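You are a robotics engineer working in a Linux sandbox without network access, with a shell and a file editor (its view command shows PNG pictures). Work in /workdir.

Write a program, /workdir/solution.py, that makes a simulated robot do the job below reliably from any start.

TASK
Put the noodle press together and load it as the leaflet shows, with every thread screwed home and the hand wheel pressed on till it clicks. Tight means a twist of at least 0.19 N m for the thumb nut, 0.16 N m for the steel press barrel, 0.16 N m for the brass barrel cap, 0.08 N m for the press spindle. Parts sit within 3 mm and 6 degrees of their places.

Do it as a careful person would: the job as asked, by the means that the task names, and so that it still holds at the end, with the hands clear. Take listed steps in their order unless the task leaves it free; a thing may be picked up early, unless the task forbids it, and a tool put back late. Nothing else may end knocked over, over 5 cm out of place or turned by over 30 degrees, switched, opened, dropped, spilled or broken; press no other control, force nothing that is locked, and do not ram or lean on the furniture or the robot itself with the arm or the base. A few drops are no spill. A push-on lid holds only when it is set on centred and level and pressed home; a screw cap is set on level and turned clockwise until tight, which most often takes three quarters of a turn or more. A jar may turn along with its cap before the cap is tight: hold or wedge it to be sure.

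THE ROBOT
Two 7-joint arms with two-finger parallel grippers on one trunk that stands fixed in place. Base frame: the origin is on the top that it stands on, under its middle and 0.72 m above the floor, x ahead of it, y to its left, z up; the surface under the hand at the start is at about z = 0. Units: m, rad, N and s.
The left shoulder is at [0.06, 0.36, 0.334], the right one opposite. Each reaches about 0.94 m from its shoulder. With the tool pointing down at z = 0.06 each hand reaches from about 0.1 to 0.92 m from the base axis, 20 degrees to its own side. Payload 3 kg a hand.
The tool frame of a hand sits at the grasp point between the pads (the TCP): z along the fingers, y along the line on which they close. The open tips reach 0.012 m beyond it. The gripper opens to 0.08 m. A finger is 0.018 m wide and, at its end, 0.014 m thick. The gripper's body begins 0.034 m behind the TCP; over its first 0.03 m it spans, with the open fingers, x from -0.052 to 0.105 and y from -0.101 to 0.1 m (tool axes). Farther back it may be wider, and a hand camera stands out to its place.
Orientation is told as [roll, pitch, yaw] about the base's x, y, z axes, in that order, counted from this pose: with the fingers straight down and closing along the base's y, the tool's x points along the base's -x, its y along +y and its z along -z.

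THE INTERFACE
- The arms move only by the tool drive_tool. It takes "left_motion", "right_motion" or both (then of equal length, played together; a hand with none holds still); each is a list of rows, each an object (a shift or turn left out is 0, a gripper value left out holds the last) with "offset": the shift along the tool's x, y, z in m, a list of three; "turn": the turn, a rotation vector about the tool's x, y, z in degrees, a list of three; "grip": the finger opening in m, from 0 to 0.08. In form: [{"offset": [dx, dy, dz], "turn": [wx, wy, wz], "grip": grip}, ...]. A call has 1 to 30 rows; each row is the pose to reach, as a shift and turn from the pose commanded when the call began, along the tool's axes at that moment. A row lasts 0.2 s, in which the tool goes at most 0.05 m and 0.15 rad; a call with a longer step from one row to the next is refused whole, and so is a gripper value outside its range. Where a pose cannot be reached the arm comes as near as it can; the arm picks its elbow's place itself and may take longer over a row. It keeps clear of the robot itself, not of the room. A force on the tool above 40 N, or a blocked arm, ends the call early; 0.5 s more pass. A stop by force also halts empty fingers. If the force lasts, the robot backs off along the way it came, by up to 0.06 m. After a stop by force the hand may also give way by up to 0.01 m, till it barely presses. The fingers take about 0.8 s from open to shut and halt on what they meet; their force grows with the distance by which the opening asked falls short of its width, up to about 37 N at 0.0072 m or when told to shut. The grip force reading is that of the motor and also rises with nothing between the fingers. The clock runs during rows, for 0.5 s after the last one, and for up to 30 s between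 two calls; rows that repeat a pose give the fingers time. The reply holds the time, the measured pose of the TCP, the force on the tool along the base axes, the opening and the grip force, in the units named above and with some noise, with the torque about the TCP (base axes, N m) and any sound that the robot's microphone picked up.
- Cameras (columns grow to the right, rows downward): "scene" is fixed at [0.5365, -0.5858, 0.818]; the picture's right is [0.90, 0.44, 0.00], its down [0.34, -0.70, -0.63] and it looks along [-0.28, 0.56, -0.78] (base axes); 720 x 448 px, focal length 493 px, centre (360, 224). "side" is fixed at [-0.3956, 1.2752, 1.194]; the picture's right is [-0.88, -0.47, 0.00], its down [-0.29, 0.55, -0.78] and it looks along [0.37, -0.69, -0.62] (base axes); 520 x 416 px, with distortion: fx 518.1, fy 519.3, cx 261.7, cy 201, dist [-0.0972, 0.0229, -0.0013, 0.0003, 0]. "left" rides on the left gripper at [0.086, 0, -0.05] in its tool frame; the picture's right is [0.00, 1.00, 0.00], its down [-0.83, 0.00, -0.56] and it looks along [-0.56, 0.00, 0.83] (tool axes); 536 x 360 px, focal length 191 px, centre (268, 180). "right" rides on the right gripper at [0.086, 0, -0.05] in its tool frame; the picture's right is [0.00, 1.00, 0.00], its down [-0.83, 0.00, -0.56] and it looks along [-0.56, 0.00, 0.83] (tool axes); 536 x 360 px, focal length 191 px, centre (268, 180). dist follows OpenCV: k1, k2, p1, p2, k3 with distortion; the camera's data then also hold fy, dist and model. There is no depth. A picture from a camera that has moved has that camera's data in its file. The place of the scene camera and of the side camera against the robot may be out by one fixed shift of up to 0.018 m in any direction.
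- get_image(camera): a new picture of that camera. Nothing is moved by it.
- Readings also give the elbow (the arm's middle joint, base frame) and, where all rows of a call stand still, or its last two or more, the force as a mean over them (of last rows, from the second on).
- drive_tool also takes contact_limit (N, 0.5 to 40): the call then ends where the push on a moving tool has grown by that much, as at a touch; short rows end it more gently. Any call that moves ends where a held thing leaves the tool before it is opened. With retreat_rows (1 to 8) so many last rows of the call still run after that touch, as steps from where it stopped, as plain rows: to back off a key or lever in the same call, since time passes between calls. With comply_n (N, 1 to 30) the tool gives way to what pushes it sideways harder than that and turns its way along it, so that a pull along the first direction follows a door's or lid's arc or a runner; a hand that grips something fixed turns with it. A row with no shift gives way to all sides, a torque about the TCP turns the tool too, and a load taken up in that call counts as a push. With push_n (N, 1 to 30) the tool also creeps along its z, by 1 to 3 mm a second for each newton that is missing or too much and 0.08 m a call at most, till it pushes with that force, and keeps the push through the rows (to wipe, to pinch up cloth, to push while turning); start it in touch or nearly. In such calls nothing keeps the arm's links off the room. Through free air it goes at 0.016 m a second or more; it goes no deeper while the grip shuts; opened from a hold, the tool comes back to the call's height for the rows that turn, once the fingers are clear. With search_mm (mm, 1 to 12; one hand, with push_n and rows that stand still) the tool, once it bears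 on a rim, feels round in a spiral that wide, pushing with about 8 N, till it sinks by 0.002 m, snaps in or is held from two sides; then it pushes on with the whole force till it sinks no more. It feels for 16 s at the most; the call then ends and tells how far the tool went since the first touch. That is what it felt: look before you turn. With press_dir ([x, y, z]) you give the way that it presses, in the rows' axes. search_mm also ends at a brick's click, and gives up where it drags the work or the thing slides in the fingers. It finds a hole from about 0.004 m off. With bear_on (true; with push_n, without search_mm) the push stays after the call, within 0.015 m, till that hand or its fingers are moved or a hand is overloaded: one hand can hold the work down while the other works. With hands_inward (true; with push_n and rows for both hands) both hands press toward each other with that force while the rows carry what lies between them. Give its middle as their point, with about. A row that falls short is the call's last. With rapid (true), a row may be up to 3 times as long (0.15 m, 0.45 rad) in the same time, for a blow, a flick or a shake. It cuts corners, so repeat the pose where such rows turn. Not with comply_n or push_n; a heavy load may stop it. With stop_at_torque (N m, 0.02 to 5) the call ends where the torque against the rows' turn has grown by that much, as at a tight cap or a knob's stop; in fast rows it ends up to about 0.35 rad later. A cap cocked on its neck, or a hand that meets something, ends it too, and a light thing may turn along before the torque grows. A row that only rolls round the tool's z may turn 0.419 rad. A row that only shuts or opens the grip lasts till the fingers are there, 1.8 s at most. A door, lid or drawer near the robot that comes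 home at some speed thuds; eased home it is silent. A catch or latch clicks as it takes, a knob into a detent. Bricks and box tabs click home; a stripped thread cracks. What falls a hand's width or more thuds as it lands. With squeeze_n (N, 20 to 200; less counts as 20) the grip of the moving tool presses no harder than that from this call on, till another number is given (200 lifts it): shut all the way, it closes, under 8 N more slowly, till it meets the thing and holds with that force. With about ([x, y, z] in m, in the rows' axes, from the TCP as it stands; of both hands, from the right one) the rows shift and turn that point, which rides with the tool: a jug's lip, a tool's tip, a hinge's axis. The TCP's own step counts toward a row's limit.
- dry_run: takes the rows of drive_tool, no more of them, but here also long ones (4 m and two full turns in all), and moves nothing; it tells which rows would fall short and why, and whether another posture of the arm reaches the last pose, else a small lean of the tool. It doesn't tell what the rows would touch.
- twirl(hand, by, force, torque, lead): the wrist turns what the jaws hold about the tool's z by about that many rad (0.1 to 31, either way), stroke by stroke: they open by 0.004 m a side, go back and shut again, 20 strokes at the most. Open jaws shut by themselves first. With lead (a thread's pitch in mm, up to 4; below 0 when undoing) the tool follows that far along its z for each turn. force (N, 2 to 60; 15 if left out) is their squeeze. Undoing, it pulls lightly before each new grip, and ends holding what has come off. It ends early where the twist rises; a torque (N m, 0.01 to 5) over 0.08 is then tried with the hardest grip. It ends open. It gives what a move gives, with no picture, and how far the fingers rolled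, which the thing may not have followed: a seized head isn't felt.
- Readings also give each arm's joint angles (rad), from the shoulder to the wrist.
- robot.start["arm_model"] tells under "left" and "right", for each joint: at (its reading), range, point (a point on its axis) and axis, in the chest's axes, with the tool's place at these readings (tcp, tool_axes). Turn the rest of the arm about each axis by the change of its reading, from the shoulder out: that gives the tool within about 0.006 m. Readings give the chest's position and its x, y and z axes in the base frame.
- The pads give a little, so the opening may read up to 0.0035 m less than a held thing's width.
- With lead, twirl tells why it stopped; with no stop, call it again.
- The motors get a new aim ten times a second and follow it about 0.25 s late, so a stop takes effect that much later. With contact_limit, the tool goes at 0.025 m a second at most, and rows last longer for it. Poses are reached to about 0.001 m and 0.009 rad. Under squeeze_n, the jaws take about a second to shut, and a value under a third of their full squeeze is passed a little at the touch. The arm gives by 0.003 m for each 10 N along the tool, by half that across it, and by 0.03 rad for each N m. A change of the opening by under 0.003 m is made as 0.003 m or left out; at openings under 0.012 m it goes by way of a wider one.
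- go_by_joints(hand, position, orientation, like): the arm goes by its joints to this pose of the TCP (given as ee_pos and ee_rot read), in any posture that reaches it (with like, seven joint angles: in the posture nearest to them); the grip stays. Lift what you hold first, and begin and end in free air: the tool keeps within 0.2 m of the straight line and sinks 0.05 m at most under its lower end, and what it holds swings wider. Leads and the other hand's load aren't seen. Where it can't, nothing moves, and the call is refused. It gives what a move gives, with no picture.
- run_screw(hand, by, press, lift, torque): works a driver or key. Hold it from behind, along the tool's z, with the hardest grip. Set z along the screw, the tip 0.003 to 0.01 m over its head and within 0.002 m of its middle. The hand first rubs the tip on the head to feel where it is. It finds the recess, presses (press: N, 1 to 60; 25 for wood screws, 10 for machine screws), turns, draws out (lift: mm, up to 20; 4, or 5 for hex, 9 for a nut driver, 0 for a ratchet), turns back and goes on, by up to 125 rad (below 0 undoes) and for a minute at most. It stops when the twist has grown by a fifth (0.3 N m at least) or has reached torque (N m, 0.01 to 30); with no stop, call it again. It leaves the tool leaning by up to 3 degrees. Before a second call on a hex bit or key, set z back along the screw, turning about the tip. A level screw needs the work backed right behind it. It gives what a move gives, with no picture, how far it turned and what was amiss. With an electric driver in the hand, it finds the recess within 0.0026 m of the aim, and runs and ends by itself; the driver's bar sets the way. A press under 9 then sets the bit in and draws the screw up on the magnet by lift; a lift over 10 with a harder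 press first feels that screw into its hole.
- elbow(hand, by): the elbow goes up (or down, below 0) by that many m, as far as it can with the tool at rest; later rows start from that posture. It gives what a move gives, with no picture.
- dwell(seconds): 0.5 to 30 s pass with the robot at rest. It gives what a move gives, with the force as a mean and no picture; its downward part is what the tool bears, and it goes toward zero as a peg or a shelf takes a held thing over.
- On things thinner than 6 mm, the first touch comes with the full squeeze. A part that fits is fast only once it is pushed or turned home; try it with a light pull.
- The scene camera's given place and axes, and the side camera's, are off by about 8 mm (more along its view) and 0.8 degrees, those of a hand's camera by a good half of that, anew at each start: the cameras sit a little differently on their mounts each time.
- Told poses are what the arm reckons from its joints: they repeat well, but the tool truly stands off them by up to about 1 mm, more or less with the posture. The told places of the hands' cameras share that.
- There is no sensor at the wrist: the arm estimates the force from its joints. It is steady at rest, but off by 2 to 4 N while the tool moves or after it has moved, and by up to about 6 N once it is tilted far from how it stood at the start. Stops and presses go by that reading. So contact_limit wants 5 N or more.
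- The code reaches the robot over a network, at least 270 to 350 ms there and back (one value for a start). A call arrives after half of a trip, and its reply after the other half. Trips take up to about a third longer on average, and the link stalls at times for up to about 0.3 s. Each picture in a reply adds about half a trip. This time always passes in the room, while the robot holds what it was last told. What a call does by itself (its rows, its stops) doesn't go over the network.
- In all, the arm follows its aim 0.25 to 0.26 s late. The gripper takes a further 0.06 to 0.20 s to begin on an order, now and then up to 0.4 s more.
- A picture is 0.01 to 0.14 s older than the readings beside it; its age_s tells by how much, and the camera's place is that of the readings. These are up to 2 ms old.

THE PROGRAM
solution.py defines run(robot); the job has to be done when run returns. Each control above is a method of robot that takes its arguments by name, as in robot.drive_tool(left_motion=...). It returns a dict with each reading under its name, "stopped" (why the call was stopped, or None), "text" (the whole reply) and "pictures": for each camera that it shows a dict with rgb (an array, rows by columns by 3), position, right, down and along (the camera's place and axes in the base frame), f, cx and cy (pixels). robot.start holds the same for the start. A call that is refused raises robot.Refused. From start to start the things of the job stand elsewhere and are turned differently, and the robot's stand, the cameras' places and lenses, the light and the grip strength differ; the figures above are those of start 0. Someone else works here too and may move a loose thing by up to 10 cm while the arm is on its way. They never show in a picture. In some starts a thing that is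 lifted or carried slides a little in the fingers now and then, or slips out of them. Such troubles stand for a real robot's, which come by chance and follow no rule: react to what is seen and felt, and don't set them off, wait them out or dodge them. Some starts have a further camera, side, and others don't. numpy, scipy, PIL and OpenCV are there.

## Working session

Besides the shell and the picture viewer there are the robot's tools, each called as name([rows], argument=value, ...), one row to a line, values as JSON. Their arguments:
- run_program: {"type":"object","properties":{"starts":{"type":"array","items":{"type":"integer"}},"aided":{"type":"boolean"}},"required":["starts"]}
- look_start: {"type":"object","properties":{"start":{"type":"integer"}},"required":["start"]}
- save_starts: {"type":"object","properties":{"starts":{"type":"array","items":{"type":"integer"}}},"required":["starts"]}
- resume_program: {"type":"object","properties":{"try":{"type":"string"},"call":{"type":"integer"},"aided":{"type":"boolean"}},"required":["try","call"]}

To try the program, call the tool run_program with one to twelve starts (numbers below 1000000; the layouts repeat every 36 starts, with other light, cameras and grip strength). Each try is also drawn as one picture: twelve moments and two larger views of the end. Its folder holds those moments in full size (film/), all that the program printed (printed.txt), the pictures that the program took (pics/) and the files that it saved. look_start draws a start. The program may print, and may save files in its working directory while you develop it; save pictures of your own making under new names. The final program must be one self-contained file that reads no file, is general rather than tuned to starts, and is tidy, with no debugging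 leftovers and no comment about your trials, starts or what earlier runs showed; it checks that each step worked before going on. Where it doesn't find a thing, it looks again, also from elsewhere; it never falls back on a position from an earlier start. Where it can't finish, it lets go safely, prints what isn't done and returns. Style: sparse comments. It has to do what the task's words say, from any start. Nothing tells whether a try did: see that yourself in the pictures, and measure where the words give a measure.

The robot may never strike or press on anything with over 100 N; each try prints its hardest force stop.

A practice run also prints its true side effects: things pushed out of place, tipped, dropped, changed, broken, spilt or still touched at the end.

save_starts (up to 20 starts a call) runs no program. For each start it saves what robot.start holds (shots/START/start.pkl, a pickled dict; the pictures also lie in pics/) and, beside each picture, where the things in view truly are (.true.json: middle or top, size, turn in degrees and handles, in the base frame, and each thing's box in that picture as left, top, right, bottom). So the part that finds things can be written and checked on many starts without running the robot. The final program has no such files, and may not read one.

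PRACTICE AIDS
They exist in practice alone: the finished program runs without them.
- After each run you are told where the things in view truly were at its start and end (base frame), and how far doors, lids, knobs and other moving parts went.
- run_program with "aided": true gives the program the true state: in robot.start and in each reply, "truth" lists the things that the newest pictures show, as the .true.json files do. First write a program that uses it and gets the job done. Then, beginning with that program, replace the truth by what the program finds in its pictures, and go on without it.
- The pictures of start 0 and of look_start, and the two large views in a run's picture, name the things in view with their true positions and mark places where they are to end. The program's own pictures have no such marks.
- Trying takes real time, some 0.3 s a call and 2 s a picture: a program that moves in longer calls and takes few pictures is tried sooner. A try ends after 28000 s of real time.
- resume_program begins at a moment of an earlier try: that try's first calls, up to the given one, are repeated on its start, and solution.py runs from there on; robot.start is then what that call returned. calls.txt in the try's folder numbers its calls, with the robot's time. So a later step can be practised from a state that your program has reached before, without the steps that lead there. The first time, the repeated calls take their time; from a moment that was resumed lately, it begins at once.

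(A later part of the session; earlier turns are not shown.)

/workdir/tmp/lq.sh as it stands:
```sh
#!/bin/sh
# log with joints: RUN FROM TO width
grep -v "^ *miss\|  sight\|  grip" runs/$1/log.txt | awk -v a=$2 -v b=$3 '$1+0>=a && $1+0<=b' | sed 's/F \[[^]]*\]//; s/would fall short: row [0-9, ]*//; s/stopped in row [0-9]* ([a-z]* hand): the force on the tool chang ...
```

```bash
cd /workdir && tmp/lq.sh 027_start58 729 750 200; echo; tmp/lq.sh 027_start58 825 836 200
```

```text
 729 1667.0 refit 1.18 barrel p[313.6  99.5  86. ] yaw -43.4 tilt 0.1 TRUE c[315. 100. 118.] foot 86 yaw -147.0 tilt 0 
 729 1667.0 refit 1.08 cap p[313.6  99.4 140.4] yaw 106.6 tilt 0.0 TRUE c[315. 100. 153.] foot 140 yaw -125.0 tilt 0 
 729 1667.0 === BUILD ('spindle', 0) cpu 72
 729 1667.0 TAKE spindle p[119.8 155.2   5.6] yaw -162.0 tilt 80.0 TRUE c[ 93. 147.  11.] foot -7 yaw 17.0 tilt 80 {}
 731 1667.0    travel l [355.5 697.8 293.8] [-0. -0.  3.]  open 79.8 0N q[-0.3 -0.3 -0.5  2.4 -0.2  0.9 -0.7]  
 733 1701.7    travel r [ 364.1 -707.   327.7] [-0. -0. -3.]  open 79.8 0N q[-0.7 -0.3 -0.1  2.4 -0.   1.  -0.8]  
 734 1703.7    travel r [367.8 -15.2 326.9] [ -0.   0. -46.]  open 79.8 0N q[-0.1 -0.4  0.9  2.3  0.4  1.1  1.4]  
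 735 1708.6    travel r [ 80.1 141.7 175.7] [-0. -0. 18.]  open 79.8 0N q[ 0.6  0.2  0.9  2.4 -0.2  0.7  1.4]  
 736 1712.4    travel r [ 80.8 143.1  65.1] [ 0.  0. 18.]  open 79.8 0N q[ 0.8  0.5  0.6  2.3 -0.6  0.5  1.7]  
 739 1715.0    roll r [ 80.7 142.8  65. ] [ 0. -0. 58.]  open 79.8 0N q
 741 1717.1    roll r [ 80.4 142.6  65.3] [ 0.  0. 18.]  open 79.8 0N q
 742 1720.2 refit 1.31 spindle p[121.1 156.4   4.8] yaw -162.5 tilt 78.6 TRUE c[ 93. 147.  11.] foot -7 yaw 17.0 tilt 80 
 744 1721.9    take r [ 82.  143.6  40. ] [-0.  0. 17.]  open 34.9 0N q
 745 1723.0    take r [ 81.  143.6  16.1] [ 0. -0. 17.]  open 34.9 0N q{'contact_limit': 9} 
 747 1726.6    take r [ 81.  143.6  61.2] [ 0. -0. 17.]  open 0.0 25N qstopped in row 4 (right hand): the held thing left the tool
 748 1729.5 !!! spindle: it is not in the fingers
 748 1729.5 HUNT spindle p[121.  156.6   0. ] yaw -162.5 tilt 78.6 TRUE c[ 68. 141.  11.] foot -8 yaw 46.0 tilt 80
 749 1729.5   dry right hand (row 7: the arm would meet the other arm; short by 0.035 m and 0.105 rad; no clear posture reaches the last pose from here; it does with the tool turned by [0.244, 0.0, -0
 750 1729.5   dry right hand (row 7: the arm would meet the other arm; short by 0.035 m and 0.105 rad; no clear posture reaches the last pose from here; it does with the tool turned by [0.244, 0.0, -0

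 825 1943.6    take l [334.9  23.3  63.8] [ -0.  57. -91.]  open 69.9 0N q
 825 1944.6 !!! spindle: the fingers met something on their way down
 825 1944.6 TAKE spindle p[362.2  22.8  15.6] yaw 179.5 tilt 80.4 TRUE c[ 68. 141.  11.] foot -8 yaw 46.0 tilt 80 {}
 827 1944.6    travel l [334.2  23.4 215.2] [ -0.  57. -91.]  open 69.9 0N q[ 0.7  0.4  0.4  2.  -0.5  1.8 -0.3]  
 828 1976.5    travel l [358.  695.9 296. ] [ 1. -0.  3.]  open 69.9 0N q[-0.3 -0.3 -0.5  2.4 -0.2  0.9 -0.7]  
 830 1982.2    travel r [ 355.6 -698.   495.1] [-0. -0. -3.]  open 79.8 0N q[-0.4 -0.4 -0.4  2.  -0.1  1.5 -0.7]  
 831 1984.9    travel r [ 465.9 -100.4  183.1] [ 18.  34. -54.]  open 79.8 0N q[0.2 0.  0.2 2.5 1.1 0.7 0.6]  
 832 1989.9    travel r [331.7  21.5 320.4] [  0.  57. -90.]  open 79.8 0N q[ 0.4 -0.4  0.4  2.7  1.7  0.7  1.1]  
 833 1992.0    travel r [334.2  22.6  69.6] [  0.  57. -90.]  open 79.8 0N q[0.4 0.4 0.4 2.5 2.2 0.7 0.2]  
 835 1995.4 refit 0.92 spindle p[363.5  12.5  15.6] yaw 178.7 tilt 80.8 TRUE c[ 68. 141.  11.] foot -8 yaw 46.0 tilt 80 
 835 1995.4 take: replan
 835 1995.4 TAKE spindle p[363.5  12.5  15.6] yaw 178.7 tilt 80.8 TRUE c[ 68. 141.  11.] foot -8 yaw 46.0 tilt 80 {}
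 835 1995.4 !!! spindle: the right arm found no way
 835 1995.4 TAKE spindle p[363.5  12.5  15.6] yaw 178.7 tilt 80.8 TRUE c[ 68. 141.  11.] foot -8 yaw 46.0 tilt 80 {}
 835 1995.4 !!! spindle: the right arm has no way to its rest
 835 1995.4 TAKE spindle p[363.5  12.5  15.6] yaw 178.7 tilt 80.8 TRUE c[ 68. 141.  11.] foot -8 yaw 46.0 tilt 80 {}
 835 1995.4 !!! spindle: the right arm has no way to its rest
 835 1995.4 TAKE spindle p[363.5  12.5  15.6] yaw 178.7 tilt 80.8 TRUE c[ 68. 141.  11.] foot -8 yaw 46.0 tilt 80 {}
 835 1995.4 !!! spindle: the right arm has no way to its rest
 835 1995.4 !!! the right arm has no way to its rest
 835 1995.4 !!! the right arm has no way to its rest
 835 1995.4 !!! the right arm has no way to its rest
 835 1995.4 !!! not done: spindle, hand wheel
```

```bash
cd /workdir && tmp/lq.sh 027_start52 126 308 200
```

```text
 126  207.9 tuned left [-5.8  0.2 -1.4  0.4  0.3 -0.3] base p[ 315.9 -300.7    0. ] yaw 90.7 tilt 0.0
 126  207.9 === BUILD ('dish', 0) cpu 44
 126  207.9 TAKE dish p[  37.2 -155.2    0. ] yaw 0.0 tilt 0.0 TRUE c[  35. -156.   11.] foot 0 yaw 34.0 tilt 0 {}
 128  207.9    travel l [309.2 -29.1 328.1] [   0.   -0. -109.]  open 79.9 0N q[ 0.5 -0.3  0.5  2.4  0.1  1.  -1. ]  
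 129  213.0    travel l [429.9  85.5 328.1] [ -0.  -0. 160.]  open 79.9 0N q[ 0.6 -0.3  0.1  2.4  0.   1.  -2.9]  
 130  216.8    travel l [  75.4 -132.5   73.9] [ 20.   0. 120.]  open 79.9 0N q[ 0.8  0.4  0.7  2.5  0.4  0.2 -3.1]  
 133  221.7    roll l [  75.2 -132.2   74. ] [   9.  -18. -178.]  open 79.9 0N q
 135  224.1    roll l [  75.5 -132.9   73.3] [ 20.  -0. 120.]  open 79.9 0N q
 136  227.5 refit -0.01 dish p[  34.9 -160.7   -0.8] yaw 0.0 tilt 0.0 TRUE c[  14. -216.   11.] foot 0 yaw 35.0 tilt 0 
 136  227.5 refit 0.00 dish p[  34.8 -170.     0.1] yaw 0.0 tilt 0.0 TRUE c[  14. -216.   11.] foot 0 yaw 35.0 tilt 0 
 136  227.5 !!! catch dish: it was not where it had been
 136  227.5 HUNT dish p[  37.2 -155.2    0. ] yaw 0.0 tilt 0.0 TRUE c[  14. -216.   11.] foot 0 yaw 35.0 tilt 0
 138  227.5    travel l [  38.6 -147.6  170.4] [  -5.   -4. -114.]  open 79.9 0N q[ 0.5  0.3  1.   2.4 -0.2  0.6 -0.3]  
 139  234.4    travel l [  11.1 -139.6  270.6] [ -0.   0. -29.]  open 79.9 0N q[ 0.   0.5  1.7  2.3 -0.6  1.   1.6]  
 143  239.7    travel l [213.3 -57.8 270.3] [   0.   26. -152.]  open 79.9 0N q[-0.3  0.8  1.8  2.3 -1.1  1.6 -0.6]  
 147  246.8    travel l [463.1 551.3 286.5] [  1.   5. -27.]  open 79.9 0N q[-2.   1.3  1.9  2.3 -1.1  1.7 -0.1]  
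 148  252.6    travel l [358.1 698.3 295.5] [0. 0. 3.]  open 79.9 0N q[-2.4  1.3  1.9  2.3 -1.2  1.7  0. ]  
 149  255.2    park l [358.5 697.7 295.3] [-0.  0.  3.]  open 79.9 0N q[-0.8 -0.2  0.   2.4 -0.   0.9 -0.8] {'position': [np.float64(0.3581), np.float64(0.6983), np.float64(0.2955)], 'orientation': [n
 151  260.8    travel l [363.1  -3.4 276.9] [  0.   0. -62.]  open 79.9 0N q[ 0.  -0.2  0.8  2.4  0.2  0.9 -0.4]  
 152  266.8    travel l [  48.6 -122.4  271.5] [ -0.   0. -89.]  open 79.9 0N q[ 2.3 -0.2 -0.7  2.4 -0.1  0.9  0.1]  left hand : row 9 (row 9: the arm would meet the robot's body; short by 0.012 m and
 152  272.0 drive fell short: nearest row 28 of 29 [11.1  1.8  1.5] 19 mrad t: 272.0 left_ee_pos: [0.0486, -0.1224, 0.2715] left_ee_rot: [-0.002, 0.002, -1.552] left_wrist_force: [0.0, -0.9, 0.7] left
 153  272.0    travel l [  74.6 -123.7  271. ] [ -0.   0. -88.]  open 79.9 0N q[ 2.3 -0.2 -0.7  2.4 -0.1  0.9  0.1]  
 153  273.9 !!! catch dish: the left arm was held up on its way
 153  273.9 HUNT dish p[  37.2 -155.2    0. ] yaw 0.0 tilt 0.0 TRUE c[  14. -216.   11.] foot 0 yaw 35.0 tilt 0
 154  273.9   dry left hand (row 13: the arm would meet the robot's body; short by 0.04 m and 0.0 rad; another posture of the arm reaches the last pose)
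 155  273.9   dry left hand (row 28: the arm would meet the robot's body; short by 0.023 m and 0.0 rad; another posture of the arm reaches the last pose)
 206  273.9    travel l [  73.8 -123.8  351.2] [ -0.   0. -88.]  open 79.9 0N q[ 2.3 -0.3 -0.7  2.2 -0.2  1.1  0.2]  
 207  294.1    travel l [213.1 -58.  349.4] [  -0.   26. -151.]  open 79.9 0N q[ 2.3 -0.4 -0.8  2.3 -0.7  1.4 -0.9]  
 208  297.1    travel l [213.4 -58.4 269.8] [   0.   26. -151.]  open 79.9 0N q[ 2.3 -0.2 -0.9  2.4 -0.7  1.2 -0.9]  
 212  299.6    travel l [132.8  21.6 270.1] [   0.   26. -118.]  open 79.9 0N q[ 2.2 -0.4 -0.7  2.5 -0.5  1.4 -0.3]  
 214  303.9 seek [('dish p[  17.2 -218.2    0. ] yaw 0.0 tilt 0.0 TRUE c[  14. -', '0.99')]
 216  303.9    travel l [ 110.6 -133.4  116.8] [ -3.  10. 117.]  open 79.9 0N q[ 1.4  0.2  0.   2.5 -0.4  0.3 -2.5]  
 217  311.2    travel l [  40.6 -175.7   98.9] [-0. 29. 60.]  open 79.9 0N q[ 0.8  0.5  0.6  2.5 -0.7 -0.1 -3.3]  
 220  315.3    roll l [  40.9 -175.7   98.8] [ 1. 29. 62.]  open 79.9 0N qstopped in row 2 (left hand): the arm was blocked (arm near the robot's body)
 220  316.9 !!! catch dish: the left hand could not roll
 220  316.9 HUNT dish p[  37.2 -155.2    0. ] yaw 0.0 tilt 0.0 TRUE c[  14. -216.   11.] foot 0 yaw 35.0 tilt 0
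 221  316.9   dry left hand (row 29: the arm would meet the robot's body; short by 0.01 m and 0.017 rad; another posture of the arm reaches the last pose)
 222  316.9   dry left hand (row 29: the arm would meet the robot's body; short by 0.007 m and 0.017 rad; another posture of the arm reaches the last pose)
 228  316.9    travel l [  44.6 -176.7   97.2] [ 5. 26. 74.]  open 79.9 0N q[ 0.9  0.5  0.5  2.5 -0.6 -0.1 -3.1]  stopped in row 4 (left hand): the arm was blocked (arm near the robot's body)
 229  322.1    travel l [  43.1 -177.1   98.4] [ 4. 27. 70.]  open 79.9 0N q[ 0.9  0.5  0.6  2.5 -0.6 -0.1 -3.1]  
 229  323.1 !!! catch dish: the left arm was held up on its way
 229  323.1 HUNT dish p[  37.2 -155.2    0. ] yaw 0.0 tilt 0.0 TRUE c[  14. -216.   11.] foot 0 yaw 35.0 tilt 0
 230  323.1   dry left hand (row 29: the arm would meet the robot's body; short by 0.012 m and 0.017 rad; another posture of the arm reaches the last pose)
 231  323.1   dry left hand (row 29: the arm would meet the robot's body; short by 0.012 m and 0.017 rad; another posture of the arm reaches the last pose)
 233  323.1    travel l [  43.8 -176.   177.8] [ 4. 27. 70.]  open 79.9 0N q[ 0.3  0.4  1.1  2.5 -0.6  0.1 -3.2]  
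 234  326.7    travel l [  52.5 -156.4  153.7] [   7.   -1. -166.]  open 79.9 0N q[ 0.5  0.3  1.   2.4 -0.6  0.5 -0.9]  
 235  331.5    travel l [  18.4 -142.7  230.8] [  1.  -1. -40.]  open 79.9 0N q[ 0.1  0.5  1.6  2.3 -0.7  1.   1.4]  
 236  336.4    travel l [  10.9 -139.7  239.6] [ -0.   0. -29.]  open 79.9 0N q[ 0.1  0.6  1.6  2.3 -0.7  1.   1.7]  
 240  338.8    travel l [  10.3 -139.3  264.6] [ -0.   0. -29.]  open 79.9 0N q[ 0.1  0.6  1.7  2.3 -0.7  1.   1.6]  
 241  340.9    travel l [214.  -59.2 270. ] [   0.   26. -152.]  open 79.9 0N q[-0.2  0.9  1.8  2.3 -1.1  1.7 -0.5]  
 245  347.0    travel l [462.4 552.3 289. ] [  1.   5. -27.]  open 79.9 0N q[-2.   1.3  1.9  2.3 -1.2  1.7 -0.1]  
 246  352.9    travel l [356.6 697.8 294.8] [ 0. -0.  3.]  open 79.9 0N q[-2.4  1.4  1.9  2.3 -1.2  1.7  0.1]  
 247  354.9    park l [356.6 697.7 295. ] [0. 0. 3.]  open 79.9 0N q[-0.8 -0.3 -0.   2.4 -0.   0.9 -0.8] {'position': [np.float64(0.3566), np.float64(0.6978), np.float64(0.2948)], 'orientation': [np.f
 249  359.7    travel l [243.5  47.9 269. ] [  -1.   22. -101.]  open 79.9 0N q[ 0.2 -0.5  0.9  2.5  0.1  1.2 -0.8]  
 250  365.7    travel l [133.3  22.4 269.9] [   0.   26. -119.]  open 79.9 0N q[ 0.7 -0.4  0.8  2.5  0.   1.3 -0.7]  
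 252  368.8 seek [('dish p[  15.3 -218.2    0. ] yaw 0.0 tilt 0.0 TRUE c[  14. -', '0.96')]
 254  368.8    travel l [ 109.6 -133.5  117. ] [ -2.  10. 117.]  open 79.9 0N q[ 0.6  0.3  0.8  2.5 -0.8  0.4 -2.1]  
 255  375.1    travel l [  39.3 -175.5   98.9] [ 0. 28. 60.]  open 79.9 0N q[ 0.6  0.6  0.7  2.3 -1.4 -0.  -2.7]  
 258  379.2    roll l [  39.7 -175.4   98.5] [-19.  22.  16.]  open 79.9 0N q
 260  381.4    roll l [  38.9 -175.5   98.9] [ 0. 29. 60.]  open 79.9 0N q
 261  384.6 seek [('dish p[  14.3 -217.2    0. ] yaw 0.0 tilt 0.0 TRUE c[  14. -', '1.15')]
 261  384.6 hunted dish p[  14.3 -217.2    0. ] yaw 0.0 tilt 0.0 TRUE c[  14. -216.   11.] foot 0 yaw 35.0 tilt 0
 261  384.6 TAKE dish p[  14.3 -217.2    0. ] yaw 0.0 tilt 0.0 TRUE c[  14. -216.   11.] foot 0 yaw 35.0 tilt 0 {}
 263  384.6    travel l [565.1 283.6 248.6] [-10.   4. 158.]  open 79.9 0N q[-0.5 -0.1  0.7  2.4 -0.2  0.7 -3.2]  
 264  391.7    travel l [504.6 487.9 328.2] [  -0.    0. -167.]  open 79.9 0N q[-0.6 -0.3  0.3  2.4  0.1  1.  -3.3]  
 265  393.8    travel l [412.  660.  327.2] [ -0.   0. -40.]  open 79.9 0N q[-1.1 -0.3  0.4  2.4  0.1  1.  -1.5]  
 266  398.7    travel l [365.2 707.8 327.5] [ 0. -0.  3.]  open 79.9 0N q[-1.2 -0.3  0.4  2.4  0.1  1.  -0.9]  
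 267  400.9    travel l [356.8 699.  295.5] [0. 0. 3.]  open 79.9 0N q[-1.2 -0.3  0.4  2.4  0.1  0.9 -0.9]  
 269  401.9    travel r [ 356.3 -699.2  543.2] [ 0.  0. -3.]  open 79.9 0N q[-0.5 -0.3 -0.3  1.9 -0.1  1.6 -0.7]  
 270  405.0    travel r [-109.8 -501.9  104.2] [ 66.   3. -63.]  open 79.9 0N q[-1.5  0.6 -0.9  2.5  0.4  1.6 -1.8]  
 271  409.9    travel r [ -26.2 -195.7  183.5] [  27.   -0. -120.]  open 79.9 0N q[-1.7  1.1 -2.   3.   0.6  1.4 -2.6]  
 272  413.3    travel r [ -22.9 -195.6   73.9] [  27.    0. -120.]  open 79.9 0N q[-2.1  1.  -1.4  3.   1.1  1.2 -2.7]  
 275  416.0    roll r [ -23.1 -196.1   73.8] [ -1.  27. 148.]  open 79.9 0N q
 277  418.5    roll r [ -23.1 -195.8   74. ] [  27.    0. -120.]  open 79.9 0N q
 278  422.1 refit 1.25 dish p[  13.8 -215.8   -0.7] yaw 0.0 tilt 0.0 TRUE c[  14. -216.   11.] foot 0 yaw 35.0 tilt 0 
 280  423.8    take r [ -24.7 -194.    48.4] [  27.    0. -120.]  open 17.5 0N q
 281  424.9    take r [ -24.2 -194.2   22.9] [  27.   -0. -120.]  open 17.5 0N q{'contact_limit': 9} 
 283  428.7    take r [ -24.2 -194.1   68.7] [  27.   -0. -120.]  open 6.2 26N q
 284  430.4 feel 1.09 moved [-0. -0. -0.] [ 0. -0.  0.] dish p[  14.2 -218.    41.9] yaw 0.0 tilt 0.3 TRUE c[  14. -216.   55.] foot 42 yaw 35.0 tilt 2 view 42
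 284  430.4 took with right goal dish p[ 315.9 -300.7   10. ] yaw 90.7 tilt 0.0 TRUE c[  14. -216.   55 hold [ 0.2 28.4 41.1]
 284  430.4 DELIVER right
 284  430.4 !!! catch dish: the right arm found no way
 284  430.4 DELIVER right
 286  430.4    travel r [ -23.8 -194.6  268.9] [  27.   -0. -120.]  open 6.2 26N q[-1.9  1.4 -2.2  2.9  0.5  1.7 -2.7]  
 287  461.4    travel r [  60.6 -124.   230.2] [ 22.  -2. 115.]  open 6.0 26N q[-2.5  1.  -2.4  3.   0.8  1.5 -1.3]  
 288  466.6    travel r [ 157.5 -102.7  213.2] [27.  0. 60.]  open 6.0 26N q[-2.8  0.8 -2.4  3.   1.   1.3 -0.8]  
 289  469.3    travel r [ 158.9 -103.    63.9] [27. -1. 60.]  open 6.0 26N q[-2.7 -0.  -2.4  2.9  1.3  0.5 -1.2]  
 291  472.1 feel 0.54 moved [-0. -0. -0.] [ 0.  0. -0.] dish p[120.  -83.3  40.8] yaw 179.9 tilt 0.2 TRUE c[122. -83.  49.] foot 35 yaw -147.0 tilt 4 view 43
 292  472.1    deliver r [ 157.6 -102.8   31.9] [27.  0. 60.]  open 6.0 26N q
 293  474.3    deliver r [ 158.8 -103.2   23.3] [27. -0. 60.]  open 6.0 27N q{'contact_limit': 6} 
 295  477.6    inspect r [ 169.6 -110.1   50. ] [27. -0. 60.]  open 17.0 0N q
 296  478.9    inspect r [ 170.3 -110.6   74.4] [27. -0. 60.]  open 30.0 0N q
 299  481.6    roll r [ 169.8 -110.2   74.7] [ -1.  27. -32.]  open 30.0 0N q
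 301  484.2    roll r [ 170.  -110.3   74.8] [27. -0. 60.]  open 30.0 0N q
 302  487.9 refit 1.22 dish p[121.1 -81.4  -0.6] yaw 180.0 tilt 0.0 TRUE c[121. -82.  11.] foot 0 yaw -147.0 tilt 0 
 302  487.9 TAKE dish p[121.1 -81.4  -0.6] yaw 180.0 tilt 0.0 TRUE c[121. -82.  11.] foot 0 yaw -147.0 tilt 0 {}
 303  487.9   dry right hand (row 5: joint 1, 3 at its end (1 is at the shoulder); short by 0.024 m and 0.035 rad; another posture of the arm reaches the last pose)
 304  487.9   dry right hand (row 13: joint 1, 3 at its end (1 is at the shoulder); short by 0.033 m and 0.052 rad; another posture of the arm reaches the last pose)
 308  487.9 !!! catch dish: the right arm has no way to its rest
 308  487.9 TAKE dish p[121.1 -81.4  -0.6] yaw 180.0 tilt 0.0 TRUE c[121. -82.  11.] foot 0 yaw -147.0 tilt 0 {}
```

```bash
cd /workdir; grep -l go_by_joints runs/*/calls.txt | wc -l
```

```text
17
```

```bash
cd /workdir && grep -B1 "drive fell short" runs/027_start*/log.txt | cut -c1-230; grep -B4 -A2 "fingers met" runs/027_start70/log.txt runs/027_start42/log.txt | cut -c1-250
```

```text
runs/027_start42/log.txt- 228  461.4    travel l [218.5  90.3  94. ] [ -18.   -1. -102.] F [ 0.1 -0.2  1.7] open 79.8 0N q [ 0.4 -0.   0.5  2.8  0.4  0.6 -1.2]  
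runs/027_start42/log.txt: 228  466.8 drive fell short: nearest row 19 of 23 [ 1.1  1.4 -4.8] 4 mrad t: 466.8 left_ee_pos: [0.2185, 0.0903, 0.094] left_ee_rot: [-0.316, -0.016, -1.787] left_wrist_force: [0.1, -0.2, 1.7] left_torque
--
runs/027_start42/log.txt-1164 2682.7    inspect r [263.6  -1.7 234.8] [ -0.   0. 104.] F [ 0.3 -0.2  0.5] open 64.2 0N q   
runs/027_start42/log.txt:1164 2684.0 drive fell short: nearest row 0 of 2 [-1.2 -1.6  6.8] 0 mrad t: 2684.0 left_ee_pos: [0.3577, 0.6964, 0.2941] left_ee_rot: [0.005, -0.002, 0.046] left_wrist_force: [0.4, -1.1, -0.8] left_torque:
--
runs/027_start42/log.txt-1173 2693.2    travel r [ 379.1 -671.2  288.4] [ 1. -1.  2.] F [ 1.7 -1.1  1.2] open 80.0 0N q [-0.6 -0.3 -0.2  2.5 -0.   0.9 -0.8]  
runs/027_start42/log.txt:1173 2698.6 drive fell short: nearest row 19 of 21 [-3.5 -1.8 -4.5] 15 mrad t: 2698.6 left_ee_pos: [0.3578, 0.6964, 0.2941] left_ee_rot: [0.005, -0.004, 0.046] left_wrist_force: [0.8, -1.3, -1.0] left_torq
--
runs/027_start43/log.txt-1009 2174.7    inspect r [315.   99.3 233.3] [ 0.  0. 61.] F [0.9 0.4 0.4] open 63.5 0N q   
runs/027_start43/log.txt:1009 2176.0 drive fell short: nearest row 0 of 2 [-0.4 -0.6  5.6] 10 mrad t: 2176.0 left_ee_pos: [0.3543, 0.6985, 0.2959] left_ee_rot: [0.007, -0.005, 0.054] left_wrist_force: [1.4, 0.8, -0.1] left_torque:
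--
runs/027_start44/log.txt- 945 2297.3    inspect r [314.6  -0.2 236.7] [-0. -0.  1.] F [-0.1  1.2 -0.8] open 63.5 0N q   
runs/027_start44/log.txt: 945 2298.5 drive fell short: nearest row 0 of 2 [-1.6 -0.2  7.3] 8 mrad t: 2298.5 left_ee_pos: [0.3588, 0.6984, 0.2921] left_ee_rot: [0.0, -0.005, 0.049] left_wrist_force: [0.6, -0.1, 0.3] left_torque: [0
--
runs/027_start45/log.txt- 868 1972.8    inspect r [313.2  99.8 234.2] [ 0. -0. 46.] F [-0.2  0.8 -0.9] open 63.0 0N q   
runs/027_start45/log.txt: 868 1974.1 drive fell short: nearest row 0 of 2 [-1.4  0.2  5.1] 0 mrad t: 1974.1 left_ee_pos: [0.358, 0.6975, 0.2948] left_ee_rot: [0.003, 0.0, 0.047] left_wrist_force: [0.2, -0.5, 1.0] left_torque: [-0.
--
runs/027_start47/log.txt- 128  209.4    travel l [360.5 697.4 293.1] [-0.  0.  2.] F [ 0.1  0.1 -0.8] open 80.1 0N q [-0.5 -0.3 -0.4  2.4 -0.1  0.9 -0.7]  
runs/027_start47/log.txt: 128  217.6 drive fell short: nearest row 19 of 20 [ 5.4 -0.3 -1.5] 9 mrad t: 217.6 left_ee_pos: [0.3605, 0.6974, 0.2931] left_ee_rot: [-0.002, 0.0, 0.042] left_wrist_force: [0.1, 0.1, -0.8] left_torque: [
--
runs/027_start47/log.txt- 938 2095.0    inspect r [314.6  50.  235.5] [ 0.  0. 60.] F [ 0.3 -1.9  0.6] open 64.1 0N q   
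runs/027_start47/log.txt: 938 2096.2 drive fell short: nearest row 0 of 2 [-1.7  0.2  6.1] 9 mrad t: 2096.2 left_ee_pos: [0.3555, 0.6979, 0.2955] left_ee_rot: [0.002, -0.007, 0.047] left_wrist_force: [0.8, -0.3, -1.6] left_torque:
--
runs/027_start52/log.txt- 152  266.8    travel l [  48.6 -122.4  271.5] [ -0.   0. -89.] F [ 0.  -0.9  0.7] open 79.9 0N q [ 2.3 -0.2 -0.7  2.4 -0.1  0.9  0.1]  left hand out of reach, approached as far as the arm can: row 9 (row 
runs/027_start52/log.txt: 152  272.0 drive fell short: nearest row 28 of 29 [11.1  1.8  1.5] 19 mrad t: 272.0 left_ee_pos: [0.0486, -0.1224, 0.2715] left_ee_rot: [-0.002, 0.002, -1.552] left_wrist_force: [0.0, -0.9, 0.7] left_torq
--
runs/027_start63/log.txt-1107 2339.9    inspect r [264.5  49.6 233.1] [ -0.  -0. 165.] F [ 0.  -0.3 -1.1] open 64.3 0N q   
runs/027_start63/log.txt:1107 2341.1 drive fell short: nearest row 0 of 2 [-1.3 -0.2  5.1] 2 mrad t: 2341.1 left_ee_pos: [0.3573, 0.697, 0.2947] left_ee_rot: [-0.001, 0.001, 0.051] left_wrist_force: [0.4, 0.9, 0.3] left_torque: [-
--
runs/027_start67/log.txt- 129  213.3    travel l [417.2 653.1 333.7] [ 0.  0. -7.] F [-0.5 -0.6  0.5] open 80.0 0N q [-0.8 -0.3  0.1  2.3  0.   1.  -0.8]  
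runs/027_start67/log.txt: 129  218.2 drive fell short: nearest row 19 of 22 [-2.3  0.3  6.3] 6 mrad t: 218.2 left_ee_pos: [0.4172, 0.6531, 0.3337] left_ee_rot: [0.006, 0.003, -0.126] left_wrist_force: [-0.5, -0.6, 0.5] left_torque
--
runs/027_start67/log.txt- 561 1194.3    travel l [418.2 652.6 332.8] [ 1. -0. -7.] F [ 0.4 -0.1 -1.3] open 80.0 0N q [ 0.2 -0.4 -0.9  2.3 -0.3  1.1 -0.5]  
runs/027_start67/log.txt: 561 1199.9 drive fell short: nearest row 19 of 22 [-1.3 -0.2  5.4] 9 mrad t: 1199.9 left_ee_pos: [0.4182, 0.6526, 0.3328] left_ee_rot: [0.011, -0.002, -0.122] left_wrist_force: [0.4, -0.1, -1.3] left_torq
--
runs/027_start67/log.txt- 601 1262.8    travel r [ 406.  -642.2  269.1] [0. 5. 7.] F [1.4 0.7 0.1] open 79.6 0N q [-0.  -0.2 -0.6  2.4 -0.2  1.  -0.6]  
runs/027_start67/log.txt: 601 1269.3 drive fell short: nearest row 19 of 22 [ 5.5  1.4 -0.8] 10 mrad t: 1269.3 left_ee_pos: [0.3583, 0.6984, 0.2939] left_ee_rot: [0.003, 0.003, 0.053] left_wrist_force: [-1.8, 0.3, -2.2] left_torqu
--
runs/027_start67/log.txt-1112 2335.2    inspect r [ 314.1 -300.3  235.3] [ 0. -0. 45.] F [-0.2  0.3  0.2] open 62.8 0N q   
runs/027_start67/log.txt:1112 2336.5 drive fell short: nearest row 1 of 2 [-1.5 -0.5 -7.4] 0 mrad t: 2336.5 left_ee_pos: [0.3572, 0.6995, 0.2942] left_ee_rot: [0.002, 0.002, 0.052] left_wrist_force: [0.5, 0.3, 1.2] left_torque: [0
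--
runs/027_start70/log.txt- 467 1106.0    travel l [500.6  17.8 187.2] [-0.  4. 34.] F [ 1.7 -0.7  0.4] open 37.0 0N q [ 0.3  0.2  0.4  2.2 -0.   0.8  1.3]  
runs/027_start70/log.txt: 467 1111.4 drive fell short: nearest row 19 of 28 [-2.5 -2.6  4.1] 4 mrad t: 1111.4 left_ee_pos: [0.5006, 0.0178, 0.1872] left_ee_rot: [-0.005, 0.075, 0.6] left_wrist_force: [1.7, -0.7, 0.4] left_torque: 
--
runs/027_start70/log.txt-1012 2295.4    inspect r [314.2 -50.  235.5] [-0. -1. 31.] F [-1.  -0.9  1.7] open 63.0 0N q   
runs/027_start70/log.txt:1012 2296.7 drive fell short: nearest row 0 of 2 [-1.1  0.2  6.9] 2 mrad t: 2296.7 left_ee_pos: [0.3582, 0.6978, 0.2948] left_ee_rot: [0.003, 0.0, 0.048] left_wrist_force: [0.0, 1.0, -0.7] left_torque: [-0
runs/027_start70/log.txt- 292  449.3    take l [312.3  82.9  38. ] [  0.  -1. -60.] F [1.4 1.3 1.8] open 36.6 0N q  {'contact_limit': 9} stopped in row 3 (left hand): the force on the tool changed by as much as was asked; the commanded pose now lies 
runs/027_start70/log.txt-                 miss [-0.1 -0.3 24.1] 14.7 mrad
runs/027_start70/log.txt- 293  450.7    take l [311.8  82.7  77.3] [  0.   0. -60.] F [ 0.8  1.6 -0.1] open 36.6 0N q   
runs/027_start70/log.txt-                 miss [-0.5 -0.2 -0.7] 0.0 mrad
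runs/027_start70/log.txt: 293  451.8 !!! thumb nut: the fingers met something on their way down
runs/027_start70/log.txt- 293  451.8 TAKE nut p[311.4  82.2  -0.6] yaw 0.0 tilt 0.0 TRUE c[312.  84.   8.] foot 0 yaw 40.0 tilt 0 {}
runs/027_start70/log.txt- 295  451.8    travel l [311.2  82.5 102.8] [  0.   0. -60.] F [ 0.7 -0.7  0.2] open 36.6 0N q [ 0.4  0.   0.4  2.8 -0.   0.3 -0.2]  
--
runs/027_start70/log.txt- 306  467.2    take l [312.5  82.7  38. ] [   0.   -0. -120.] F [-0.2  0.7  0.7] open 37.0 0N q  {'contact_limit': 9} stopped in row 3 (left hand): the force on the tool changed by as much as was asked; the commanded pose now
runs/027_start70/log.txt-                 miss [ 0.2 -0.6 23.4] 7.0 mrad
runs/027_start70/log.txt- 307  468.6    take l [311.9  83.6  77.4] [   0.    0. -120.] F [-0.3  0.6 -0.6] open 37.0 0N q   
runs/027_start70/log.txt-                 miss [-0.6  0.9 -0.6] 0.0 mrad
runs/027_start70/log.txt: 307  469.6 !!! thumb nut: the fingers met something on their way down
runs/027_start70/log.txt- 307  469.6 TAKE nut p[311.3  82.3  -0.4] yaw 0.0 tilt 0.0 TRUE c[312.  84.   8.] foot 0 yaw 40.0 tilt 0 {}
runs/027_start70/log.txt- 309  469.6    travel l [311.8  83.  103.1] [   0.   -0. -120.] F [-0.7 -0.1  0. ] open 37.0 0N q [ 0.3  0.   0.5  2.8 -0.   0.3 -1.2]  
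--
runs/027_start42/log.txt- 350  644.3    take r [384.6  -0.5  43.5] [ 0. -0. 30.] F [ 1.2 -0.7  1.6] open 61.9 0N q  {'contact_limit': 9} stopped in row 3 (right hand): the force on the tool changed by as much as was asked; the commanded pose now lies
runs/027_start42/log.txt-                 miss [-0.1 -0.  19.8] 6.5 mrad
runs/027_start42/log.txt- 351  645.7    take r [384.7  -0.7  83. ] [ 0. -0. 30.] F [ 1.  -1.1  0.4] open 62.1 0N q   
runs/027_start42/log.txt-                 miss [ 0.1 -0.2 -0.5] 0.0 mrad
runs/027_start42/log.txt: 351  646.8 !!! bridge: the fingers met something on their way down
runs/027_start42/log.txt- 351  646.8 TAKE bridge p[385.2  -0.7   0.7] yaw 89.5 tilt 0.0 TRUE c[386.   0.  10.] foot 0 yaw -91.0 tilt 0 {}
runs/027_start42/log.txt- 353  646.8    travel r [384.1  -0.3 108.2] [ 0. -0. 30.] F [ 2.5 -0.9  0.1] open 62.1 0N q [ 1.   0.2 -0.1  2.5  0.1  0.5  0.3]  
--
runs/027_start42/log.txt- 364  662.6    take r [384.9   1.3  46.4] [ 0. -0. -1.] F [ 1.4 -0.5  3.3] open 62.1 0N q  {'contact_limit': 9} stopped in row 3 (right hand): the force on the tool changed by as much as was asked; the commanded pose now lies
runs/027_start42/log.txt-                 miss [-0.2  1.1 22.8] 7.1 mrad
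runs/027_start42/log.txt- 365  664.1    take r [384.1   0.8  85.6] [-0.  0. -1.] F [ 1.  -1.   1.3] open 62.1 0N q   
runs/027_start42/log.txt-                 miss [-0.8 -0.5 -0.8] 0.0 mrad
runs/027_start42/log.txt: 365  665.1 !!! bridge: the fingers met something on their way down
runs/027_start42/log.txt- 365  665.1 TAKE bridge p[385.7  -0.1   0.6] yaw 89.1 tilt 0.0 TRUE c[386.   0.  10.] foot 0 yaw -90.0 tilt 0 {}
runs/027_start42/log.txt- 367  665.1    travel r [385.6  -0.   99.1] [  0.   0. -31.] F [ 1.5 -0.9  1.1] open 62.1 0N q [ 1.2  0.3 -0.3  2.4  0.2  0.4  1.2]  
```

```bash
cd /workdir && grep -v "  sight\|  roll" runs/027_start70/log.txt | awk '($1+0>=279 && $1+0<=322)' | sed 's/stopped in row \([0-9]*\) ([a-z]* hand): the force on the tool changed by as much as was asked/CONTACT \1/' | cut -c1-230; grep -v "  sight\|  roll" runs/027_start42/log.txt | awk '($1+0>=344 && $1+0<=380)' | sed 's/stopped in row \([0-9]*\) ([a-z]* hand): the force on the tool changed by as much as was asked/CONTACT \1/' | cut -c1-230; grep -n "above 40\|40 N" runs/027_start70/log.txt | cut -c1-300
```

```text
 280  436.2 refit 0.64 base p[313.6 -51.1  -0.8] yaw 90.1 tilt 0.0 views [53, 54, 55]
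 280  436.2 refit 1.05 bridge p[312.9 -51.1  74.4] yaw 90.2 tilt 0.2 TRUE c[314. -50.  84.] foot 74 yaw -90.0 tilt 0 views [53, 54, 55]
 280  436.2 hunted bridge p[312.9 -51.1  74.4] yaw 90.2 tilt 0.2 TRUE c[314. -50.  84.] foot 74 yaw -90.0 tilt 0
 280  436.2 === BUILD ('nut', -1) cpu 51
 280  436.2 TAKE nut p[311.   82.7   0. ] yaw 0.0 tilt 0.0 TRUE c[312.  84.   8.] foot 0 yaw 40.0 tilt 0 {}
 282  436.2    travel l [312.1  84.1 114.8] [ -1.  -0. -60.] F [ 1.  -0.1 -1.3] open 79.9 0N q [ 0.5 -0.   0.4  2.8  0.1  0.4 -0.3]  
 283  438.9    travel l [312.2  83.6  63.7] [  0.  -0. -60.] F [-0.2 -0.8  1.3] open 79.9 0N q [ 0.5  0.2  0.3  2.8 -0.3  0.2 -0. ]  
 289  446.9 refit 1.28 nut p[311.4  82.2  -0.6] yaw 0.0 tilt 0.0 TRUE c[312.  84.   8.] foot 0 yaw 40.0 tilt 0 views [56, 57]
 290  446.9    grip l [312.7  84.3  63.3] [  0.  -0. -60.] F [1.1 0.8 0.2] open 36.6 0N q   
 291  448.3    take l [312.   82.9  39.1] [ -0.  -0. -60.] F [0.4 1.4 0.8] open 36.6 0N q   
 292  449.3    take l [312.3  82.9  38. ] [  0.  -1. -60.] F [1.4 1.3 1.8] open 36.6 0N q  {'contact_limit': 9} CONTACT 3; the commanded pose now lies on the row's line, as far along as the tool got
 293  450.7    take l [311.8  82.7  77.3] [  0.   0. -60.] F [ 0.8  1.6 -0.1] open 36.6 0N q   
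 293  451.8 !!! thumb nut: the fingers met something on their way down
 293  451.8 TAKE nut p[311.4  82.2  -0.6] yaw 0.0 tilt 0.0 TRUE c[312.  84.   8.] foot 0 yaw 40.0 tilt 0 {}
 295  451.8    travel l [311.2  82.5 102.8] [  0.   0. -60.] F [ 0.7 -0.7  0.2] open 36.6 0N q [ 0.4  0.   0.4  2.8 -0.   0.3 -0.2]  
 296  453.4    travel l [313.   83.  114.1] [   0.   -0. -120.] F [0.5 0.5 0.5] open 36.6 0N q [ 0.4 -0.   0.4  2.8  0.   0.4 -1.3]  
 297  456.2    travel l [312.5  83.9  64.6] [   0.   -0. -120.] F [ 0.3  1.6 -0.3] open 79.5 0N q [ 0.4  0.2  0.3  2.8 -0.3  0.2 -1.1]  
 303  464.8 refit 1.30 nut p[311.3  82.3  -0.4] yaw 0.0 tilt 0.0 TRUE c[312.  84.   8.] foot 0 yaw 40.0 tilt 0 views [58, 59]
 304  464.8    grip l [313.   83.6  64.7] [   0.    0. -120.] F [1.  0.5 0.1] open 37.0 0N q   
 305  466.2    take l [311.9  83.3  39.7] [   0.    0. -120.] F [ 0.8  0.6 -0.2] open 37.0 0N q   
 306  467.2    take l [312.5  82.7  38. ] [   0.   -0. -120.] F [-0.2  0.7  0.7] open 37.0 0N q  {'contact_limit': 9} CONTACT 3; the commanded pose now lies on the row's line, as far along as the tool got
 307  468.6    take l [311.9  83.6  77.4] [   0.    0. -120.] F [-0.3  0.6 -0.6] open 37.0 0N q   
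 307  469.6 !!! thumb nut: the fingers met something on their way down
 307  469.6 TAKE nut p[311.3  82.3  -0.4] yaw 0.0 tilt 0.0 TRUE c[312.  84.   8.] foot 0 yaw 40.0 tilt 0 {}
 309  469.6    travel l [311.8  83.  103.1] [   0.   -0. -120.] F [-0.7 -0.1  0. ] open 37.0 0N q [ 0.3  0.   0.5  2.8 -0.   0.3 -1.2]  
 310  471.3    travel l [358.7 698.7 294.6] [ 0. -0.  3.] F [ 0.6  0.8 -0.2] open 37.0 0N q [-0.6 -0.3 -0.3  2.4 -0.1  0.9 -0.7]  
 312  476.1    travel r [428.4 -14.4 123.6] [-0.  0. 50.] F [-1.  -0.9 -1.7] open 79.9 0N q [ 0.4  0.2  0.3  2.4 -0.1  0.5 -0. ]  
 313  482.1    travel r [311.5  82.4  88.9] [-0.  0. 60.] F [-0.7  0.6  2. ] open 79.9 0N q [ 0.7  0.4  0.3  2.4 -0.3  0.5  0.2]  
 314  483.7    travel r [311.1  80.6  64.3] [ 0.  0. 60.] F [-1.5  0.9 -0.1] open 79.9 0N q [ 0.7  0.4  0.3  2.3 -0.3  0.4  0.2]  
 316  485.9 refit 1.06 nut p[311.7  85.4  -0.4] yaw 0.0 tilt 0.0 TRUE c[312.  84.   8.] foot 0 yaw 40.0 tilt 0 views [60]
 317  485.9    grip r [311.1  80.6  64.5] [ 0.  0. 60.] F [-1.5  0.9 -0.1] open 37.0 0N q   
 318  487.9    take r [311.8  85.   40.3] [-0.  0. 60.] F [-1.3 -1.   0.3] open 37.0 0N q   
 319  489.1    take r [311.7  84.8  13.9] [-0.  0. 60.] F [-0.1  0.5  0.2] open 37.0 0N q  {'contact_limit': 9} 
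 320  491.5    grip r [311.6  84.9  14. ] [-0.  0. 60.] F [-0.3  0.7  0.3] open 25.7 40N q   
 321  492.9    take r [311.8  83.9  58.6] [-0.  0. 60.] F [-1.  -1.8  0.4] open 25.7 40N q   
 322  494.5 feel 1.09 moved [-0. -0.  0.] [-0.  0.  0.] nut p[311.8  85.3  43.9] yaw 0.1 tilt 0.1 TRUE c[312.  83.  52.] foot 45 yaw 40.0 tilt 0 view 61
 322  494.5 took with right goal nut p[ 313.1 -119.1   92. ] yaw 90.2 tilt 0.0 TRUE c[312.  83.  52.] f hold [ 0.2  0.  14.5]
 322  494.5 DELIVER right
 346  639.8 refit 0.99 bridge p[385.2  -0.7   0.7] yaw 89.5 tilt 0.0 TRUE c[385.   0.  10.] foot 0 yaw -90.0 tilt 0 views [67, 68]
 347  639.8    grip r [384.2   0.1  73.2] [ 0. -0. 30.] F [ 2.4 -0.4  1.4] open 62.1 0N q   
 348  641.5    take r [385.1  -0.1  48. ] [ 0. -0. 30.] F [1.9 0.3 0.9] open 62.1 0N q   
 349  642.6    take r [384.7   0.2  43.8] [ 0. -0. 30.] F [1.4 0.1 1.3] open 62.1 0N q  {'contact_limit': 9} CONTACT 4; the commanded pose now lies on the row's line, as far along as the tool got
 350  644.3    take r [384.6  -0.5  43.5] [ 0. -0. 30.] F [ 1.2 -0.7  1.6] open 61.9 0N q  {'contact_limit': 9} CONTACT 3; the commanded pose now lies on the row's line, as far along as the tool got
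 351  645.7    take r [384.7  -0.7  83. ] [ 0. -0. 30.] F [ 1.  -1.1  0.4] open 62.1 0N q   
 351  646.8 !!! bridge: the fingers met something on their way down
 351  646.8 TAKE bridge p[385.2  -0.7   0.7] yaw 89.5 tilt 0.0 TRUE c[386.   0.  10.] foot 0 yaw -91.0 tilt 0 {}
 353  646.8    travel r [384.1  -0.3 108.2] [ 0. -0. 30.] F [ 2.5 -0.9  0.1] open 62.1 0N q [ 1.   0.2 -0.1  2.5  0.1  0.5  0.3]  
 354  648.6    travel r [385.   -0.6  73.6] [-0.  0. -1.] F [ 1.  -0.5  1.7] open 80.0 0N q [ 1.1  0.3 -0.2  2.4  0.2  0.4  0.7]  
 360  658.3 refit 1.04 bridge p[385.7  -0.1   0.6] yaw 89.1 tilt 0.0 TRUE c[386.   0.  10.] foot 0 yaw -91.0 tilt 0 views [69, 70]
 361  658.3    grip r [385.2  -0.4  73.6] [-0. -0. -1.] F [ 1.  -2.   0.3] open 62.1 0N q   
 362  659.9    take r [384.5   0.4  48.8] [-0. -0. -1.] F [ 0.7 -0.2  0.6] open 62.1 0N q   
 363  661.0    take r [384.7   0.9  46. ] [ 1. -0. -1.] F [1.7 0.  2.1] open 62.1 0N q  {'contact_limit': 9} CONTACT 4; the commanded pose now lies on the row's line, as far along as the tool got
 364  662.6    take r [384.9   1.3  46.4] [ 0. -0. -1.] F [ 1.4 -0.5  3.3] open 62.1 0N q  {'contact_limit': 9} CONTACT 3; the commanded pose now lies on the row's line, as far along as the tool got
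 365  664.1    take r [384.1   0.8  85.6] [-0.  0. -1.] F [ 1.  -1.   1.3] open 62.1 0N q   
 365  665.1 !!! bridge: the fingers met something on their way down
 365  665.1 TAKE bridge p[385.7  -0.1   0.6] yaw 89.1 tilt 0.0 TRUE c[386.   0.  10.] foot 0 yaw -90.0 tilt 0 {}
 367  665.1    travel r [385.6  -0.   99.1] [  0.   0. -31.] F [ 1.5 -0.9  1.1] open 62.1 0N q [ 1.2  0.3 -0.3  2.4  0.2  0.4  1.2]  
 368  667.7    travel r [385.6   0.6  73.2] [  0.   0. -31.] F [ 1.9 -1.5  1.4] open 80.0 0N q [ 1.1  0.3 -0.3  2.4  0.2  0.4  1.2]  
 374  677.1 refit 0.99 bridge p[385.7  -0.2   0.5] yaw 89.4 tilt 0.0 TRUE c[386.   0.  10.] foot 0 yaw -90.0 tilt 0 views [71, 72]
 375  677.1    grip r [385.6   0.8  73.6] [  0.  -0. -31.] F [ 2.1 -0.4  1.2] open 62.1 0N q   
 376  678.7    take r [385.2   0.5  48.6] [  0.   0. -31.] F [ 2.5 -1.9  1.5] open 62.1 0N q   
 377  679.8    take r [385.1  -0.6  23.1] [  0.   0. -31.] F [ 1.2 -1.1  0.7] open 62.1 0N q  {'contact_limit': 9} 
 378  682.3    grip r [385.2  -0.5  23.2] [  0.   0. -30.] F [ 1.4 -1.7  0.5] open 50.4 33N q   
 379  684.3    take r [385.   -1.1  68.5] [ -0.   0. -30.] F [ 1.1 -0.6 -0.7] open 50.4 33N q   
 380  686.0 feel 0.91 moved [ 0.1 -0.3 -0. ] [-0.  -0.  -0.3] bridge p[385.1  -1.2  45.9] yaw 89.6 tilt 0.1 TRUE c[385.  -1.  55.] foot 45 yaw -90.0 tilt 1 view 73
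 380  686.0 took with right goal bridge p[265.   -0.9  74.2] yaw 89.8 tilt 0.0 TRUE c[385.  -1.  55.] f hold [ 0.3 -0.3 22.7]
 380  686.0 DELIVER right
277: 252  386.1    insert l [315.2 -50.4 101.5] [ -0.  -1. -45.] F [ 0.5  2.8 -0.5] open 50.5 39N q  {'contact_limit': 6} stopped in row 13 (left hand): the force on the tool passed its limit at 40 N (the readings are from after the stop); the commanded pose is now the measured one
```

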